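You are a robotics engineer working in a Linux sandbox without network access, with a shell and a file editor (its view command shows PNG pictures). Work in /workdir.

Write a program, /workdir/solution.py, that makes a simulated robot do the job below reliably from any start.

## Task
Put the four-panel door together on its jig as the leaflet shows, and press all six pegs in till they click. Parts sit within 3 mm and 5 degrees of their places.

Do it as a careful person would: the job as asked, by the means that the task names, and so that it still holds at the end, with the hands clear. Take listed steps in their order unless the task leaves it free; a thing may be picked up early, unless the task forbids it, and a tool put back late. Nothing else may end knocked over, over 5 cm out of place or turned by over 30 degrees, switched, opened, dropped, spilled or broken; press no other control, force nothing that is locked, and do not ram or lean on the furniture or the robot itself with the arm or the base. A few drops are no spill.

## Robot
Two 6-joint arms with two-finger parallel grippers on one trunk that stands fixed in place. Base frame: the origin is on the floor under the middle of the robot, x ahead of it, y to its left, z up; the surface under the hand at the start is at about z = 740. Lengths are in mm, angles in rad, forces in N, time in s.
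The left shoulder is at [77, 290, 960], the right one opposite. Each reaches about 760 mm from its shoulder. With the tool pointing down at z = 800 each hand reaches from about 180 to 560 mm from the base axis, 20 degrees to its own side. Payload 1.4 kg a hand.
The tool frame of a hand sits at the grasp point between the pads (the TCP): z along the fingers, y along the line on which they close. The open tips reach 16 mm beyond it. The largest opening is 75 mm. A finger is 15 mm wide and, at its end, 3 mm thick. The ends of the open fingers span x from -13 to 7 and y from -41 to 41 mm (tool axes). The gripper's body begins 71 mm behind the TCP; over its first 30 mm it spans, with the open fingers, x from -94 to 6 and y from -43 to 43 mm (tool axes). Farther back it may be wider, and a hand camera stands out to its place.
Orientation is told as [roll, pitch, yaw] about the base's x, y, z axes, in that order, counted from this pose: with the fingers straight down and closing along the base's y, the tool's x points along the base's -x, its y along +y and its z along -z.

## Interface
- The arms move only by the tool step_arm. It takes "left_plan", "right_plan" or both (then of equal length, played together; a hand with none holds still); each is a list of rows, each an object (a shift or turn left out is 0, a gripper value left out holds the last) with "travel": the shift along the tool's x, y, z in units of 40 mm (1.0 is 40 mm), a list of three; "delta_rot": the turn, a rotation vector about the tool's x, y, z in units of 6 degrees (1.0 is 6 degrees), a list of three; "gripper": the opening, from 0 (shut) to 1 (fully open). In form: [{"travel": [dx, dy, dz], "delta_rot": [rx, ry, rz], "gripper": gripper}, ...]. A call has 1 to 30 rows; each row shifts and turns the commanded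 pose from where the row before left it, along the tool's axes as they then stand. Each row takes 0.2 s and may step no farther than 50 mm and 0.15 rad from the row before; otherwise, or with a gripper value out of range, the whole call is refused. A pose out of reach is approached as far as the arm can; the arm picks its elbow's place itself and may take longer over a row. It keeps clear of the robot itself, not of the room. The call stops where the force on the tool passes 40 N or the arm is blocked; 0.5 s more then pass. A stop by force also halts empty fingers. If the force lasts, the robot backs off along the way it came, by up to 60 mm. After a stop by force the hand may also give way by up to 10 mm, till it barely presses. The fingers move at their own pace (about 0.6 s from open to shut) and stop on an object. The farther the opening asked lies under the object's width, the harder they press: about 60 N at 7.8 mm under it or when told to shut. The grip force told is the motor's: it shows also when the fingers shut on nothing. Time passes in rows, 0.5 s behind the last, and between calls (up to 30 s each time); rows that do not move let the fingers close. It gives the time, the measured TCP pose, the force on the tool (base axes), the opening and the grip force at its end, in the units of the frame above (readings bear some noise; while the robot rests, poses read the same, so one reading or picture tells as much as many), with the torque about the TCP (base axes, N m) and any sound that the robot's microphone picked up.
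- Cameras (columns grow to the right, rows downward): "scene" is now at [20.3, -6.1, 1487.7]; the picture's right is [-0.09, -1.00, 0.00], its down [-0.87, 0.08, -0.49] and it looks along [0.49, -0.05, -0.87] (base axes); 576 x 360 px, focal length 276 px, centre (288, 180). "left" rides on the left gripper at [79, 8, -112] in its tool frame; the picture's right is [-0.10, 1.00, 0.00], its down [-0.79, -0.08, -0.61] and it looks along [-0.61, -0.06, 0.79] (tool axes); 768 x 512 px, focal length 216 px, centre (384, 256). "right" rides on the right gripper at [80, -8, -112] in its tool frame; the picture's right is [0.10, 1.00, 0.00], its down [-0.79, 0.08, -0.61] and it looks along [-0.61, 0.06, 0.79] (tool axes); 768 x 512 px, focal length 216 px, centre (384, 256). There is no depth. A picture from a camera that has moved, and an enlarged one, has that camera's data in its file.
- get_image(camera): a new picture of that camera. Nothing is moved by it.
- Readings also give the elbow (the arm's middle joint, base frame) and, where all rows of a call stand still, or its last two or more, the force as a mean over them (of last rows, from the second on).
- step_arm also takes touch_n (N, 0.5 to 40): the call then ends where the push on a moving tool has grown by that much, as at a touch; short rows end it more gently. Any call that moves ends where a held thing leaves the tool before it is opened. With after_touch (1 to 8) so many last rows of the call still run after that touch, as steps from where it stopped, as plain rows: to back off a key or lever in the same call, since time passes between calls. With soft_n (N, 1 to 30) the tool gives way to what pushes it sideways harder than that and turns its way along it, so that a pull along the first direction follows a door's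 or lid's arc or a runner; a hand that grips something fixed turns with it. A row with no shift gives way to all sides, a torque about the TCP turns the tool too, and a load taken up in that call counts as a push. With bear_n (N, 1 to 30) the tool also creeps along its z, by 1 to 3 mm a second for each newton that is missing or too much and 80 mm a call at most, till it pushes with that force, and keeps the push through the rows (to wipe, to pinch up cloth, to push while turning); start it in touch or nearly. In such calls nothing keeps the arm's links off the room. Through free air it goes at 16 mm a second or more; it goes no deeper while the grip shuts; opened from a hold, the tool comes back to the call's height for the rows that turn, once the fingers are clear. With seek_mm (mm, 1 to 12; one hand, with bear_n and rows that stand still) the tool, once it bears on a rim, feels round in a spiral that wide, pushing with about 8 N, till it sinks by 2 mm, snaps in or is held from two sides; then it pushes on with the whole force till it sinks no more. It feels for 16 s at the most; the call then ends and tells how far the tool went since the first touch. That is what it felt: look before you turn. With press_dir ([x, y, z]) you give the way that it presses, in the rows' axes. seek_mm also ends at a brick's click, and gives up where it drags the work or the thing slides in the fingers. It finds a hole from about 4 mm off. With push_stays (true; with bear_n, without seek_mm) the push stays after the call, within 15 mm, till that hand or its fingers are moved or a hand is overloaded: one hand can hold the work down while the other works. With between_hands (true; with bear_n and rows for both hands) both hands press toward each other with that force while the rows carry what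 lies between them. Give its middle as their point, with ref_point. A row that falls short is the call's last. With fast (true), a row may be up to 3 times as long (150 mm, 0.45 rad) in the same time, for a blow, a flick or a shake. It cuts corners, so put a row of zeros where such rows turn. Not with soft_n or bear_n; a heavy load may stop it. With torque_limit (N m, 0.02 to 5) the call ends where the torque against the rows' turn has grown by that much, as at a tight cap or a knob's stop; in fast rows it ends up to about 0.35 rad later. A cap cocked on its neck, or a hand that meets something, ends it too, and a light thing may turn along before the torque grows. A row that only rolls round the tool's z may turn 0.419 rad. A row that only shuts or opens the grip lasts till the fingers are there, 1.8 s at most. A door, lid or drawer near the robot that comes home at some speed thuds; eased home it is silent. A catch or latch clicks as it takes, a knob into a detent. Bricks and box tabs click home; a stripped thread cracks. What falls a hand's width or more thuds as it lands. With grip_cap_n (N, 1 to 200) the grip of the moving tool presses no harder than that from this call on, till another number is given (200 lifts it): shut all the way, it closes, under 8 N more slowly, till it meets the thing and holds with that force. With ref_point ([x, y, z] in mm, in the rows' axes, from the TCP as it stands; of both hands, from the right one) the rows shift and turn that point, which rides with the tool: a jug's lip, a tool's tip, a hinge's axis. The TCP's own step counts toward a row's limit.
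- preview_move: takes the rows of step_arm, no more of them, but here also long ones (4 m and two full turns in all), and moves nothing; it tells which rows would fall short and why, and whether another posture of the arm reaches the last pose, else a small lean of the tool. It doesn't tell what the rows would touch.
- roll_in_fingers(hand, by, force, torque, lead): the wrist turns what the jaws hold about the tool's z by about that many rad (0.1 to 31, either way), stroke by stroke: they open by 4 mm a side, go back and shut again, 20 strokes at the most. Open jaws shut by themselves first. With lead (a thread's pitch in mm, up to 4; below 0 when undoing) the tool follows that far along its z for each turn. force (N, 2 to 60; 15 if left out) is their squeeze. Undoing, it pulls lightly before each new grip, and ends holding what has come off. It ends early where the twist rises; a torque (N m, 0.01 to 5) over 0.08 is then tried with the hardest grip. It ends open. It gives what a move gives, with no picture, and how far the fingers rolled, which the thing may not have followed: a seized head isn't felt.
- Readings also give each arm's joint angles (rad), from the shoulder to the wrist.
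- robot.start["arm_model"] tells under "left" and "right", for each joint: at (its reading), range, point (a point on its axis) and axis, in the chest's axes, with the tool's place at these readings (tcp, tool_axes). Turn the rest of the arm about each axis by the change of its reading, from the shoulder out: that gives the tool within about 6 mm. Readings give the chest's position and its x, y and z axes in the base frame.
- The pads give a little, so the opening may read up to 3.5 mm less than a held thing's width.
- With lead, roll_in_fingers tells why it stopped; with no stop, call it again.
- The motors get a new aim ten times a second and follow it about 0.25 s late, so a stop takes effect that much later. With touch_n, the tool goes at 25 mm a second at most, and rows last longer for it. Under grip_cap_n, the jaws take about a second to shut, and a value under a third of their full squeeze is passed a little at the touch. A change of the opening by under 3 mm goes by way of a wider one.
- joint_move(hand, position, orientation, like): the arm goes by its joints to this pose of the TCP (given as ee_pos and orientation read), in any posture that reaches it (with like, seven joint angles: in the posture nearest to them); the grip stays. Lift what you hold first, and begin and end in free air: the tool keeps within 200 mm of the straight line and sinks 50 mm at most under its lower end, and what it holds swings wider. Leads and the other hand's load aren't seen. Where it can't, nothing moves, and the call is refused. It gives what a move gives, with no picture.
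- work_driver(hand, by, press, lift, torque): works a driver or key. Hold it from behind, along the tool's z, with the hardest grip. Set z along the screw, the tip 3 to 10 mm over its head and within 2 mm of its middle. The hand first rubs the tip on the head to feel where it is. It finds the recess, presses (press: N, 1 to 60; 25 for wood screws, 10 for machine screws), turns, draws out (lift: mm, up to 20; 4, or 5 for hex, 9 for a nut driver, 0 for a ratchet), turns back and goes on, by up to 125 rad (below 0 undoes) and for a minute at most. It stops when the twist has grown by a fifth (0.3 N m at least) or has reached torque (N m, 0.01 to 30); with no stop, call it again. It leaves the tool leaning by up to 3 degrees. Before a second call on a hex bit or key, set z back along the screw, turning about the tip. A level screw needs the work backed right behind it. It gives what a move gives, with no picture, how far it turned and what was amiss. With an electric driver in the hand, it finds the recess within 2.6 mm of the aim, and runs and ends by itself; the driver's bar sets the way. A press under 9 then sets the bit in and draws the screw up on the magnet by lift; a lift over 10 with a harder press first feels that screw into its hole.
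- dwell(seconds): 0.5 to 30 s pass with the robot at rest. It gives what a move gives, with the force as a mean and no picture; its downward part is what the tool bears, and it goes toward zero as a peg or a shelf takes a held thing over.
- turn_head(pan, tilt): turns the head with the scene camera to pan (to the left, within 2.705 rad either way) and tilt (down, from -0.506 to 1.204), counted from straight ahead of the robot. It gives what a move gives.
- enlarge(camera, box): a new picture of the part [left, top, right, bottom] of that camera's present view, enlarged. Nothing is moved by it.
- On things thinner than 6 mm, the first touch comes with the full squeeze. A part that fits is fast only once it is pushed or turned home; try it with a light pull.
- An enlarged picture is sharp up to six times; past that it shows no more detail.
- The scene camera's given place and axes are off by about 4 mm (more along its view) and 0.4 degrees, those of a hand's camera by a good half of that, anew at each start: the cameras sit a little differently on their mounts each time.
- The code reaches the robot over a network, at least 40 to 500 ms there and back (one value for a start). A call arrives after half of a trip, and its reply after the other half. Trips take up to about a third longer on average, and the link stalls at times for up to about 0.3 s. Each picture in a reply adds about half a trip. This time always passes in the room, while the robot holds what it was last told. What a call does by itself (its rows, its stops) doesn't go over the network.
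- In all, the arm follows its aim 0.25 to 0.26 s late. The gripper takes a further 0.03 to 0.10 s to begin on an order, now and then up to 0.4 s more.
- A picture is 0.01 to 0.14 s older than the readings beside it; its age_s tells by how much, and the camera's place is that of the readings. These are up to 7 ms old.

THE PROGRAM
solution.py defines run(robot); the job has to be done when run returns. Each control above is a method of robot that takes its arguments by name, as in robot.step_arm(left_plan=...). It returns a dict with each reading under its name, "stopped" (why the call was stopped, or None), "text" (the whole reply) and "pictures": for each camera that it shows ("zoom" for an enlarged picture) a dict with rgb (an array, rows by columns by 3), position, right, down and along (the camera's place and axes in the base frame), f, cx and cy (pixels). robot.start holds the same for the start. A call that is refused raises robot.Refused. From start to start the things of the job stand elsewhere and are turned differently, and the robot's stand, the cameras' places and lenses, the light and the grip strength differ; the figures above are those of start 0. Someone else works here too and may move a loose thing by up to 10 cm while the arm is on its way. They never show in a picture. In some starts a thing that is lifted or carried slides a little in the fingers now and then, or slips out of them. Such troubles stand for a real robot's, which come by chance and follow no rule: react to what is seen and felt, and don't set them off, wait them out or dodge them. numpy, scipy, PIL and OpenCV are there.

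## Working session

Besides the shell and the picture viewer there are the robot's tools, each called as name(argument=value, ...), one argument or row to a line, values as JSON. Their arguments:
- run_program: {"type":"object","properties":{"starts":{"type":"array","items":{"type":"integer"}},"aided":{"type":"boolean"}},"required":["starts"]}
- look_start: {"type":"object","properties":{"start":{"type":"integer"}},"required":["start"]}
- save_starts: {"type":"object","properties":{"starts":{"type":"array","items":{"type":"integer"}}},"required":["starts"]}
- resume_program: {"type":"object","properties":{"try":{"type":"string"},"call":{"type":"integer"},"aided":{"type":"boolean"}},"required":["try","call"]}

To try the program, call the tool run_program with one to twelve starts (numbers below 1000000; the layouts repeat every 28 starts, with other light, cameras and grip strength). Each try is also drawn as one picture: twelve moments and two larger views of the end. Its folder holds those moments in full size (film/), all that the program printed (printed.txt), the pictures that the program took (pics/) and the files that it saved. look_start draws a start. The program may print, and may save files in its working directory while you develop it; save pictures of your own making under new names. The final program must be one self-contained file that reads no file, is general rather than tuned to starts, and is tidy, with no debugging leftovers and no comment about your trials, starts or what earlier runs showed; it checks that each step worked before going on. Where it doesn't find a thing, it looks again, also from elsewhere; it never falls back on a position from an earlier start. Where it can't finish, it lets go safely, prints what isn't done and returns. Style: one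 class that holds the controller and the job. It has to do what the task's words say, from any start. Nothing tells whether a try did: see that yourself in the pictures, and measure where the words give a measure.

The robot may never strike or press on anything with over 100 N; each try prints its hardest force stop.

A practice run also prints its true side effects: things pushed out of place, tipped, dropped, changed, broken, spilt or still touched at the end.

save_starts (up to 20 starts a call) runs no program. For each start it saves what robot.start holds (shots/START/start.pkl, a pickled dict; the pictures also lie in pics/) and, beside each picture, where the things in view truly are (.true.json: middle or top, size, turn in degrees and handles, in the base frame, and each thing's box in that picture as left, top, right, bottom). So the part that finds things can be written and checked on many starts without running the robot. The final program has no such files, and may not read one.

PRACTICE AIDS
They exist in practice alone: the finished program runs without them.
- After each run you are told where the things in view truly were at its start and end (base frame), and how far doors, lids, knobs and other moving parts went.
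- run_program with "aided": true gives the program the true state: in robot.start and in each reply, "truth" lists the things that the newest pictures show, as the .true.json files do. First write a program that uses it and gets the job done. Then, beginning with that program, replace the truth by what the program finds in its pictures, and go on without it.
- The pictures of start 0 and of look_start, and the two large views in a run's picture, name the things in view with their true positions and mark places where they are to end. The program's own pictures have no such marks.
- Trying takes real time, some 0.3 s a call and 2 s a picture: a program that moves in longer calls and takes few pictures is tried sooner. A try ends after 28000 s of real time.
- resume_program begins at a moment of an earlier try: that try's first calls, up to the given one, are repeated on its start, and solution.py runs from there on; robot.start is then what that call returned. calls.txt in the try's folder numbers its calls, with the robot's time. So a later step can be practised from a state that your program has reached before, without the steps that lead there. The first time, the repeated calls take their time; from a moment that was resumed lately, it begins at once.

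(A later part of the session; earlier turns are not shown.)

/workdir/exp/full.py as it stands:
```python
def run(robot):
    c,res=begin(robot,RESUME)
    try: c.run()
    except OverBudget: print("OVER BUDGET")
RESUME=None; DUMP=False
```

```bash
cd /workdir && wc -l src/*.py exp/dev.py exp/full.py
```

```text
   227 src/00_head.py
    35 src/10_init.py
   254 src/20_vision.py
    38 src/30_kin.py
   143 src/40_motion.py
   121 src/50_look.py
   186 src/55_survey.py
    86 src/60_plan.py
   292 src/70_handle.py
   191 src/75_fetch.py
   105 src/80_pegs.py
    93 src/85_job.py
    82 exp/dev.py
     5 exp/full.py
  1858 total
```

```bash
cd /workdir && cat src/00_head.py src/10_init.py src/30_kin.py src/40_motion.py
```

```text
"""Assemble the four-panel door on its jig and peg it.

Every part is found by fitting its edges to the pictures. The hand cameras are
located against the jig and the parts in the same way, so all moves are made in
one frame that does not depend on the arms' own readings.
"""
import itertools
from types import SimpleNamespace

import cv2
import numpy as np
from scipy.linalg import block_diag
from scipy.ndimage import gaussian_filter, map_coordinates
from scipy.spatial.transform import Rotation

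HANDS = ("left", "right")
TABLE_Z = 740.0
BOARD, THICK = 8.0, 17.8
DOOR_TOP = BOARD + THICK
PEG_LENGTH, PEG_RADIUS, PEG_ROUND = 34.0, 4.0, 2.6
RAIL_PITCH = 112.0
HOLE_INSET, HOLE_DEPTH = 9.3, 14.0
RACK_PITCH = 36.0
RAIL_END, TENON_SIDE, TONGUE_SIDE = 76.7, 10.9, 44.2
# The parts in the leaflet's order, with the places of their middles on the jig.
STAGES = [[(kind, x, y) for y in ys] for kind, x, ys in (
    ("rail", -55.7, (0, RAIL_PITCH, -RAIL_PITCH)), ("panel", -22.7, (56, -56)), ("muntin", -55.7, (56, -56)),
    ("panel", -88.7, (56, -56)), ("stile", -127.7, (0,)))]
SLOTS = sum(STAGES, [])
HOLES = [("peg", x, y) for x in (HOLE_INSET, -111.4 - HOLE_INSET) for y in (RAIL_PITCH, 0, -RAIL_PITCH)]

# The arms: shoulder offset, upper arm, forearm and its kink, wrist link, TCP from the wrist centre.
SHOULDER, UPPER_ARM, FOREARM, KINK, WRIST_LINK = 20.0, 264.0, 252.2, 0.2402, 74.0
TOOL = np.array([44.0, 0, 166.4])
# The robot's stand (front, side, top), and balls round the hand (middle and radius) that keep clear of it.
STAND = np.array([135, 417, 893])
BALLS = np.array([(-43, 26, -123, 78), (-43, -26, -123, 78), (66, 0, -165, 42), (-35, 0, -43, 80)])
DOWN = np.diag([-1.0, 1, -1, 1])
# The joints: how far they trail a command backward and forward, their least step, their play.
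LAG = np.array([[-4, -18, -6, -8, -8, -7], [4, 10, 6, 8, 8, 7]]) * 1e-3
LEAST_TURN = np.array([1.5, 3, 4, 3.5, 2.5, 2.5]) * 1e-3
BACKLASH = .002
STIFFNESS = np.array([80, 80, 80, 10, 10, 10]) * 1e3
JOINT_OFFSET = np.array([.012, .02, .02, .05, .04, .04])
CRUISE_Z = 840.0
SPARE_OPENING = 15
LEVER = np.array([1, 1, 1, 150, 150, 150])

# The cells in which the table is mapped, at half the height of the parts.
CELL = 2.5
TABLE_MAP = np.stack(np.broadcast_arrays(np.arange(100, 900, CELL)[:, None], np.arange(-820, 820, CELL), TABLE_Z + 9), -1)

# How far a thing's pose is doubted, in its own axes. A rail on the jig swings about its tenon.
RESTING = np.diag([2, 2, 0, 0, 0, .02])
TOUCHED = np.diag([4, 4, 0, 0, 0, .08])
SWINGS = np.diag([1.5, .5, 0, 0, 0, .025])
SWINGS[1, 5] = -62 * SWINGS[5, 5]
STANDS = np.diag([1.5, 1.5, 0, 0, 0, 0])
PINCHED = np.diag([.4, .6, 1.5, .01, .02, 0])
HELD = np.diag([2, 1.5, 1, .01, .02, .02])

# Materials: log(R/G), log(B/G) and log(G), in light that shows the gripper neutral.
TABLE, MAT, WOOD, ORANGE, FENCE, RACK, PEG, METAL, HOLE, GRIPPER = range(10)
COLOUR = np.array([[-.09, -.15, 0], [.18, -.19, -.75], [.18, -.30, 0], [.33, -.78, -.15],
                   [.19, -.36, -.25], [.17, -.33, -.65], [.40, -.28, -.95], [.08, -.04, -1.0],
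                   [.20, -.35, -.8], [0, 0, -1.05]])
SPREAD = np.array([[.05, .06], [.05, .06], [.06, .10], [.08, .18], [.06, .10], [.08, .13],
                   [.13, .13], [.10, .10], [.20, .25], [.05, .06]])


class Setback(Exception):
    """A step didn't work out and has to be planned anew."""


def pose(xyz=(0, 0, 0), turn=(0, 0, 0)):
    """A 4x4 pose from a position and a rotation vector."""
    T = np.eye(4)
    T[:3, :3] = Rotation.from_rotvec(np.array(turn, float)).as_matrix()
    T[:3, 3] = xyz
    return T


def flat(x, y, z=0.0, yaw=0.0):
    return pose((x, y, z), (0, 0, yaw))


def flats(x, y, z, yaw):
    """Many level poses at once."""
    x, y, z, yaw = np.broadcast_arrays(x, y, z, yaw)
    c, s, o = np.cos(yaw), np.sin(yaw), np.zeros(x.shape)
    return np.stack([c, -s, o, x, s, c, o, y, o, o, o + 1, z, o, o, o, o + 1], -1).reshape(*x.shape, 4, 4)


def inv(T):
    return np.linalg.inv(T)


def apply(T, points):
    return np.asarray(points, float) @ T[:3, :3].T + T[:3, 3]


def yaw_of(T):
    return np.arctan2(T[1, 0] - T[0, 1], T[0, 0] + T[1, 1])


def wrap(angle):
    return (angle + np.pi) % (2 * np.pi) - np.pi


def unit(v):
    return v / (np.linalg.norm(v, axis=-1, keepdims=True) + 1e-12)


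def twist(A, B):
    """Shift and rotation vector that lead from pose A to pose B, in base axes."""
    return np.r_[B[:3, 3] - A[:3, 3], Rotation.from_matrix(B[:3, :3] @ A[:3, :3].T).as_rotvec()]


def moved(T, change):
    """Pose T shifted and turned about its own origin, in base axes."""
    out = pose(T[:3, 3] + change[:3], change[3:] if len(change) > 3 else (0, 0, 0))
    out[:3, :3] = out[:3, :3] @ T[:3, :3]
    return out


def thing(kind, T, doubt=None, rides=False):
    return SimpleNamespace(kind=kind, pose=T, doubt=doubt, rides=rides, found=0, shown=0,
                           groove=None, placed=None)


def grasp_pose(x, y, yaw, tilt, clear=3.5):
    """The TCP over (x, y), the fingers leaning by tilt toward yaw, their tips clear of z = 0."""
    z = clear + 16 * np.cos(tilt) + max(6.5 * np.sin(tilt), -5 * np.sin(tilt))
    return flat(x, y, z, yaw) @ pose(turn=(0, -tilt, 0)) @ DOWN


def peg_grasp(tilt):
    """The TCP that holds an upright peg near its top, the fingers leaning toward its x."""
    T = pose(turn=(0, -tilt, 0)) @ DOWN
    return moved(T, (0, 0, PEG_LENGTH - 4) - apply(T, (.5, 0, 8)))


def grasps(width, heading, offsets, ends=()):
    """The ways to grip a part across its width, and what each costs. Held by one of its ends, it serves as a rake."""
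    table = [(d, heading + turn, tilt) for d in offsets for turn in (0, np.pi) for tilt in np.arange(-.4, .85, .1)]
    table += [(d, heading + turn, .8) for d in ends for turn in (0, np.pi)]
    return SimpleNamespace(
        width=width, cost=np.array([abs(d - offsets[0]) / 30 + (tilt - .3) ** 2 * 4 for d, _, tilt in table]),
        handy=[k for k, (d, _, tilt) in enumerate(table) if d in (offsets[0], offsets[-1]) and round(tilt * 10) % 2],
        rakes=np.array([d < -100 for d, _, _ in table]),
        poses=np.array([grasp_pose(d * np.cos(yaw), d * np.sin(yaw), yaw, tilt) for d, yaw, tilt in table]))


def block(material, lower, z0, z1, upper=None):
    """A solid between two rectangles (x0, x1, y0, y1) at heights z0 and z1."""
    corners = [(r[i], r[j], z) for r, z in ((lower, z0), (upper or lower, z1))
               for i, j in ((0, 2), (1, 2), (1, 3), (0, 3))]
    return material, np.array(corners, float)


def centred(a, b):
    return -a / 2, a / 2, -b / 2, b / 2


def shape(blocks, holes=()):
    """Face planes and edge samples of a thing made of blocks, with round holes on top."""
    faces = ((0, 3, 2, 1), (4, 5, 6, 7), (0, 1, 5, 4), (1, 2, 6, 5), (2, 3, 7, 6), (3, 0, 4, 7))
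    planes, edges = [], []
    for _, c in blocks:
        normals = [unit(np.cross(c[f[2]] - c[f[0]], c[f[3]] - c[f[1]])) for f in faces]
        planes.append([np.r_[n, -n @ c[list(f)].mean(0)] for n, f in zip(normals, faces)])
        for (f, n), (g, m) in itertools.combinations(zip(faces, normals), 2):
            ends = sorted(set(f) & set(g))
            if len(ends) == 2:
                a, b = c[ends]
                length = np.linalg.norm(b - a)
                count = int(length / min(1.5 + length / 60, 5))
                edges += [np.r_[a + (b - a) * (k + .5) / count, unit(b - a), n, m] for k in range(count)]
    ring = np.linspace(0, 2 * np.pi, 14, endpoint=False)
    rims = [(x + r * np.cos(a), y + r * np.sin(a), z, -np.sin(a), np.cos(a), 0)
            for x, y, z, r in holes for a in ring]
    corners = np.vstack([c for _, c in blocks])
    return SimpleNamespace(planes=np.array(planes), materials=np.array([m for m, _ in blocks]),
                           edges=np.array(edges), rims=np.array(rims).reshape(-1, 6),
                           corners=corners, radius=np.linalg.norm(corners, axis=1).max())


def stile_holes(x, z):
    return [(x, k * RAIL_PITCH, z, 4.05) for k in (-1, 0, 1)]


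# Parts lie with x pointing the way they are slid in; a one-sided rail has its groove at +y.
# The jig's origin is on the table, under the middle of the fixed stile's grooved face.
SHAPES = {
    "jig": shape([block(MAT, (-174, 54.5, -150, 150), 0, BOARD),
                  block(WOOD, (0, 34.1, -129, 129), BOARD, DOOR_TOP),
                  block(FENCE, (34.1, 52.5, -134.7, 134.7), BOARD, DOOR_TOP + .3),
                  block(METAL, (23.8, 51, 48.5, 63.5), DOOR_TOP + .3, 31.8),
                  block(METAL, (23.8, 51, -63.5, -48.5), DOOR_TOP + .3, 31.8)],
                 stile_holes(HOLE_INSET, DOOR_TOP)),
    "rack": shape([block(RACK, centred(227.6, 27.7), 0, 15.2)]),
    "stile": shape([block(WOOD, centred(34.1, 258), 0, THICK)], stile_holes(17 - HOLE_INSET, THICK)),
    "rail": shape([block(WOOD, centred(109.2, 33.7), 0, THICK), block(WOOD, centred(153.4, 21.8), 6.6, 11.3)],
                  [(x, 0, 11.3, 4.4) for x in (-65, 65)]),
    "muntin": shape([block(WOOD, centred(21.7, 77), 0, THICK), block(WOOD, centred(9.3, 88.2), 6.6, 11.3)]),
    "panel": shape([block(ORANGE, centred(54.7, 88.5), 6.8, 11.2),
                    block(ORANGE, centred(41, 75), 11.2, THICK, centred(27, 60)),
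                    block(ORANGE, centred(27, 60), 0, 6.8, centred(41, 75))]),
    "peg": shape([block(PEG, centred(4.4, 4.4), 1, PEG_LENGTH - 1)]),
    "room for a peg": shape([block(PEG, centred(24, 24), 0, PEG_LENGTH)]),
    "finger": shape([block(GRIPPER, (-32, 8, -1, 9), -10, 18, (-6, 8, -1, 4)),
                     block(GRIPPER, (-70, 13, 2, 27), -62, -10, (-32, 8, -1, 9)),
                     block(GRIPPER, (-70, 13, 2, 27), -100, -62)]),
    "palm": shape([block(GRIPPER, (-94, 8, -48, 48), -220, -60)]),
}

GRASPS = {"rail": grasps(33.7, 0, (-8, 10, -25, 28, -45)), "stile": grasps(34.1, np.pi / 2, (0, -30, -56, 30, 56), (-110,)),
          "panel": grasps(54.7, np.pi / 2, (0, -12, 12, -24, -34)), "muntin": grasps(21.7, np.pi / 2, (0, -14, 14, -30))}

PEG_TILTS = np.arange(.1, .9, .05)
FRICTION_ANGLE = .65

# Points of a finger (y from its pad) and of the hand's body, in tool axes.
FINGER = np.array([(6.5, 3.5, 13), (-5, 3.5, 13), (6.5, 0, 13), (-5, 0, 13), (6.5, 5, 0), (-18, 5, 0), (-18, 0, 0),
                   (6.5, 10, -20), (-35, 10, -20)])
BODY = np.array([(x, side * y, z) for side in (-1, 0, 1)
                 for x, y, z in ((98, 28, -97), (113, 28, -117), (60, 28, -85), (-94, 43, -71), (6, 43, -71))])
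class DoorAssembly:
    """Controller and job."""

    def __init__(self, robot):
        self.robot = robot
        self.things = []
        self.clicks = self.surveys = 0
        self.arms = {}
        for name in HANDS:
            model = robot.start["arm_model"][name]
            self.arms[name] = SimpleNamespace(
                name=name, side=1 if name == "right" else -1, limits=np.delete(model["range"], 2, 0),
                base=np.r_[model["point"][0][:2], 0] + robot.start["chest position"], read=None,
                lag=LAG.copy(), way=np.zeros(6, int), slack=np.zeros(6),
                looks=[], travelled=0.0, held=None, grasp=None, heading=0.0, parked=False)
        self.note(robot.start)
        self.gains = {name: self.colour_cast(p["rgb"]) for name, p in robot.start["pictures"].items()}
        for arm in self.arms.values():
            arm.command = arm.read.copy()
            arm.mount = inv(arm.read) @ self.camera_pose(robot.start["pictures"][arm.name])

    def note(self, reply):
        """Take over the readings of a reply."""
        for name, arm in self.arms.items():
            read = pose(reply[name + "_ee_pos"])
            read[:3, :3] = Rotation.from_euler("xyz", reply[name + "_orientation"]).as_matrix() @ DOWN[:3, :3]
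            q = self.joints(arm, read)[0]
            if arm.read is not None:
                arm.travelled += np.linalg.norm(twist(arm.read, read) * LEVER)
                arm.slack = np.clip(arm.slack + (q - arm.q) / BACKLASH, -1, 1)
            arm.read, arm.q = read, q
            arm.width = reply[name + "_gripper_width"]
            arm.force = np.array(reply[name + "_wrist_force"])
        self.clicks += any(sound in reply["text"].partition("heard:")[2] for sound in ("snap", "click"))
        return reply

    # ---------------------------------------------------------------- arm geometry

    @staticmethod
    def forward(arm, q):
        """TCP pose at joint angles q."""
        s = arm.side
        steps = (pose(arm.base, (0, 0, s * q[0])), pose((SHOULDER, 0, 0), (0, q[1], 0)),
                 pose((0, 0, UPPER_ARM), (0, q[2] - KINK, 0)), pose((0, 0, FOREARM), (0, q[3] + KINK, 0)),
                 pose((0, 0, WRIST_LINK), (s * (q[4] - np.pi / 2), 0, 0)), pose(turn=(0, 0, s * q[5])), pose(TOOL))
        return np.linalg.multi_dot(steps)

    def jacobian(self, arm, q):
        here = self.forward(arm, q)
        return np.array([twist(here, self.forward(arm, q + d)) for d in np.eye(6) * 1e-4]).T * 1e4

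    @staticmethod
    def joints(arm, T, offset=0):
        """Joint angles for TCP poses, and how far (rad) they stay from the arm's limits."""
        s = arm.side
        wrist = T[..., :3, 3] - T[..., :3, :3] @ TOOL - arm.base
        azimuth = np.arctan2(wrist[..., 1], wrist[..., 0])
        c, n = np.cos(azimuth)[..., None], np.sin(azimuth)[..., None]
        ahead, aside, above = c * T[..., 0, :3] + n * T[..., 1, :3], c * T[..., 1, :3] - n * T[..., 0, :3], T[..., 2, :3]
        lean = np.arctan2(ahead[..., 2], above[..., 2]) % (2 * np.pi)
        across = np.cos(lean)[..., None] * ahead - np.sin(lean)[..., None] * above
        out = np.hypot(wrist[..., 0], wrist[..., 1]) - SHOULDER - WRIST_LINK * np.sin(lean)
        up = wrist[..., 2] - WRIST_LINK * np.cos(lean)
        span = np.hypot(out, up)
        bend = np.arccos(np.clip((span ** 2 - UPPER_ARM ** 2 - FOREARM ** 2) / (2 * UPPER_ARM * FOREARM), -1, 1))
        lift = np.arctan2(out, up) - np.arctan2(FOREARM * np.sin(bend), UPPER_ARM + FOREARM * np.cos(bend))
        q = np.stack([s * azimuth, lift, bend + KINK, lean - lift - bend - KINK,
                      np.arccos(np.clip(s * aside[..., 2], -1, 1)), s * np.arctan2(-across[..., 1], across[..., 0])], -1)
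        room = np.minimum(q - offset - arm.limits[:, 0], arm.limits[:, 1] - q + offset).min(-1)
        balls = np.einsum("...ij,mj->...mi", T[..., :3, :3], BALLS[:, :3]) + T[..., None, :3, 3]
        balls[..., 1] = abs(balls[..., 1])
        stand = (np.linalg.norm(np.maximum(balls - STAND, 0), axis=-1) - BALLS[:, 3]).min(-1) - 6
        return q, np.minimum(room, np.minimum(UPPER_ARM + FOREARM - span, stand) / 150)

    def error_basis(self, arm, read, travelled):
        """How the offsets of the tool, the joints and the base show at the TCP."""
        q = self.joints(arm, read)[0]
        J, R = self.jacobian(arm, q), read[:3, :3]
        basis = np.c_[block_diag(1.5 * R, .01 * R), JOINT_OFFSET * J, .015 * J[:, 1:4] * np.sin(np.cumsum(q[1:4])),
                      .002 * J * np.clip(arm.slack + (q - arm.q) / BACKLASH, -1, 1), np.diag([8, 8, 1.5, .003, .006, .006])]
        return SimpleNamespace(q=q, basis=basis, local=.003 * J, travelled=travelled)

    def hand_error(self, arm, read):
        """Mean and covariance of the twist from a read pose to the true one, learnt from the looks."""
        looks = arm.looks[-30:]
        ahead = np.linalg.norm(twist(arm.read, read) * LEVER)
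        points = looks + [self.error_basis(arm, read, arm.travelled + ahead)]
        basis, local = np.vstack([p.basis for p in points]), np.vstack([p.local for p in points])
        q, way = np.array([p.q for p in points]), np.array([p.travelled for p in points])
        alike = np.exp(-((q[:, None] - q) ** 2).sum(-1) / (2 * .5 ** 2))
        recent = np.exp(-abs(way[:, None] - way) / 200)
        K = basis @ basis.T + local @ local.T * np.kron(alike, np.ones((6, 6)))
        K += np.kron(recent + .003 * np.eye(len(points)), np.diag([1, 1, .7, .004, .004, .004]) ** 2)
        if not looks:
            return np.zeros(6), K
        gain = np.linalg.solve(K[:-6, :-6], K[:-6, -6:]).T
        return gain @ np.concatenate([p.error for p in looks]), K[-6:, -6:] - gain @ K[:-6, -6:]

    def tool(self, arm):
        """Where the TCP truly is."""
        return moved(arm.read, self.hand_error(arm, arm.read)[0])

    def aim(self, arm, goal):
        """The pose to be read when the TCP is truly at the goal."""
        read = goal
        for _ in range(3):
            read = moved(goal, -self.hand_error(arm, read)[0])
        return read

    # ---------------------------------------------------------------- moving

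    def play(self, arm, poses, grip=None, **options):
        """Send commanded poses, a row each. Returns the reply of the last call."""
        rows, last = [], arm.command
        for T in poses:
            start, change = last, twist(last, T)
            count = int(max(np.linalg.norm(change[:3]) / 48, np.linalg.norm(change[3:]) / .145)) + 1
            for k in range(1, count + 1):
                step, last = inv(last) @ moved(start, change * k / count), moved(start, change * k / count)
                rows.append({"travel": (step[:3, 3] / 40).tolist(),
                             "delta_rot": (Rotation.from_matrix(step[:3, :3]).as_rotvec(degrees=True) / 6).tolist()})
        if grip is not None:
            rows[0]["gripper"] = float(np.clip(grip / 75, 0, 1))
        for k in range(0, len(rows), 30):
            reply = self.note(self.robot.step_arm(**{arm.name + "_plan": rows[k:k + 30]}, **options))
            if reply["stopped"]:
                arm.command = arm.read.copy()
                return reply
        arm.command = last
        return reply

    @staticmethod
    def burden(q):
        """How much the joints' lag is scaled in a posture: the shoulder's grows as the arm reaches out."""
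        return np.array([1, max(np.sin(np.cumsum(q[1:4]) - (0, KINK, 0)) @ (.88, .5, .13), .5), 1, 1, 1, 1])

    def follow(self, arm, path, free=True, **options):
        """Lead the joints along a path, ahead of their friction. In free air their lag is learnt."""
        rest, poses, joint = arm.q, [], np.arange(6)
        for q in path:
            turns = abs(q - rest) > LEAST_TURN
            arm.way, rest = np.where(turns, q > rest, arm.way), np.where(turns, q, rest)
            poses.append(self.forward(arm, q + arm.lag[arm.way, joint] * self.burden(q)))
        far, arm.parked = abs(rest - arm.q) > .01, False
        reply = self.play(arm, poses, **options)
        miss = np.linalg.norm(twist(arm.read, self.forward(arm, path[-1])) * LEVER)
        if reply["stopped"] or miss > 45:
            arm.command = arm.read.copy()
            raise Setback("the %s arm was held up" % arm.name)
        if free and miss < 20:
            arm.lag[arm.way, joint] += .4 * far * (path[-1] - arm.q) / self.burden(arm.q)
            arm.lag = np.clip(arm.lag, LAG - .018, LAG + .018)
        return reply

    def line(self, arm, start, end, stride):
        """Joint angles along the straight line between two read poses, easing in at the end."""
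        change = twist(start, end)
        length = np.linalg.norm(change * LEVER * (1, 1, 1, 2, 2, 2))
        shares = np.linspace(0, 1, int(length / stride) + 2)[1:]
        if length * shares[0] > 8:
            shares = np.insert(shares, -1, 1 - 3 / length)
        return [self.joints(arm, moved(start, change * share))[0] for share in shares]

    def glide(self, arm, *goals, stride=20, **options):
        """Move in straight lines through true poses."""
        stops = [arm.read] + [self.aim(arm, goal) for goal in goals]
        return self.follow(arm, [q for a, b in zip(stops, stops[1:]) for q in self.line(arm, a, b, stride)], **options)

    def settle(self, arm, goal, within=1.0, tries=4):
        """Nudge the TCP till it rests at a true pose. Returns how far off it stays."""
        target = self.aim(arm, goal)
        for _ in range(tries):
            if not within < np.linalg.norm(twist(arm.read, target) * LEVER) < 10:
                break
            self.play(arm, [moved(arm.command, twist(arm.read, target))])
        return np.linalg.norm(twist(arm.read, target) * LEVER)

    def press(self, arm, force):
        """Bear straight down with this force, by the joints' own springiness."""
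        q = arm.q - force * self.jacobian(arm, arm.q)[2] / STIFFNESS
        self.play(arm, [self.forward(arm, q + .7 * arm.lag[(q > arm.q).astype(int), np.arange(6)])] * 2)

    def cruising(self, arm, T):
        """The pose lifted till the hand and what it holds pass over everything on the table."""
        hangs = T[2, 3] - apply(T @ arm.grasp, SHAPES[arm.held.kind].corners)[:, 2].min() if arm.held else 0
        return self.raised(arm, T, CRUISE_Z + max(hangs - 25, 0))

    def raised(self, arm, T, z):
        """The pose lifted to a height, drawn toward the arm's base where it would be out of reach."""
        T = moved(T, [0, 0, max(z - T[2, 3], 0)])
        inward = unit((arm.base - T[:3, 3]) * (1, 1, 0))
        options = [moved(T, inward * d) for d in range(0, 90, 6)]
        return max(options, key=lambda option: min(self.joints(arm, option)[1], .06))

    def above(self, arm, goal, height):
        """A true pose within reach, so much higher than the goal."""
        read = self.aim(arm, goal)
        return moved(goal, self.raised(arm, read, read[2, 3] + height)[:3, 3] - read[:3, 3])

    def travel(self, arm, goal, grip=None):
        """Go to a true pose over everything that lies on the table."""
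        target = self.aim(arm, goal)
        up, over = self.cruising(arm, arm.read), self.cruising(arm, target)
        a, b = self.joints(arm, up)[0], self.joints(arm, over)[0]
        count = int(max(abs(b - a) / (.07, .08, .1, .1, .1, .13))) + 1
        swing = [self.forward(arm, a + (b - a) * k / count) for k in range(1, count + 1)]
        path = (self.line(arm, arm.read, up, 25) + [self.joints(arm, self.cruising(arm, T))[0] for T in swing]
                + self.line(arm, over, target, 20))
        return self.follow(arm, path, grip=grip)

    def set_grip(self, arm, width, **options):
        return self.play(arm, [arm.command], grip=width, **options)

    def park(self, arm):
        self.travel(arm, pose((190, -arm.side * 520, 1000)) @ DOWN)
        arm.parked = True
```

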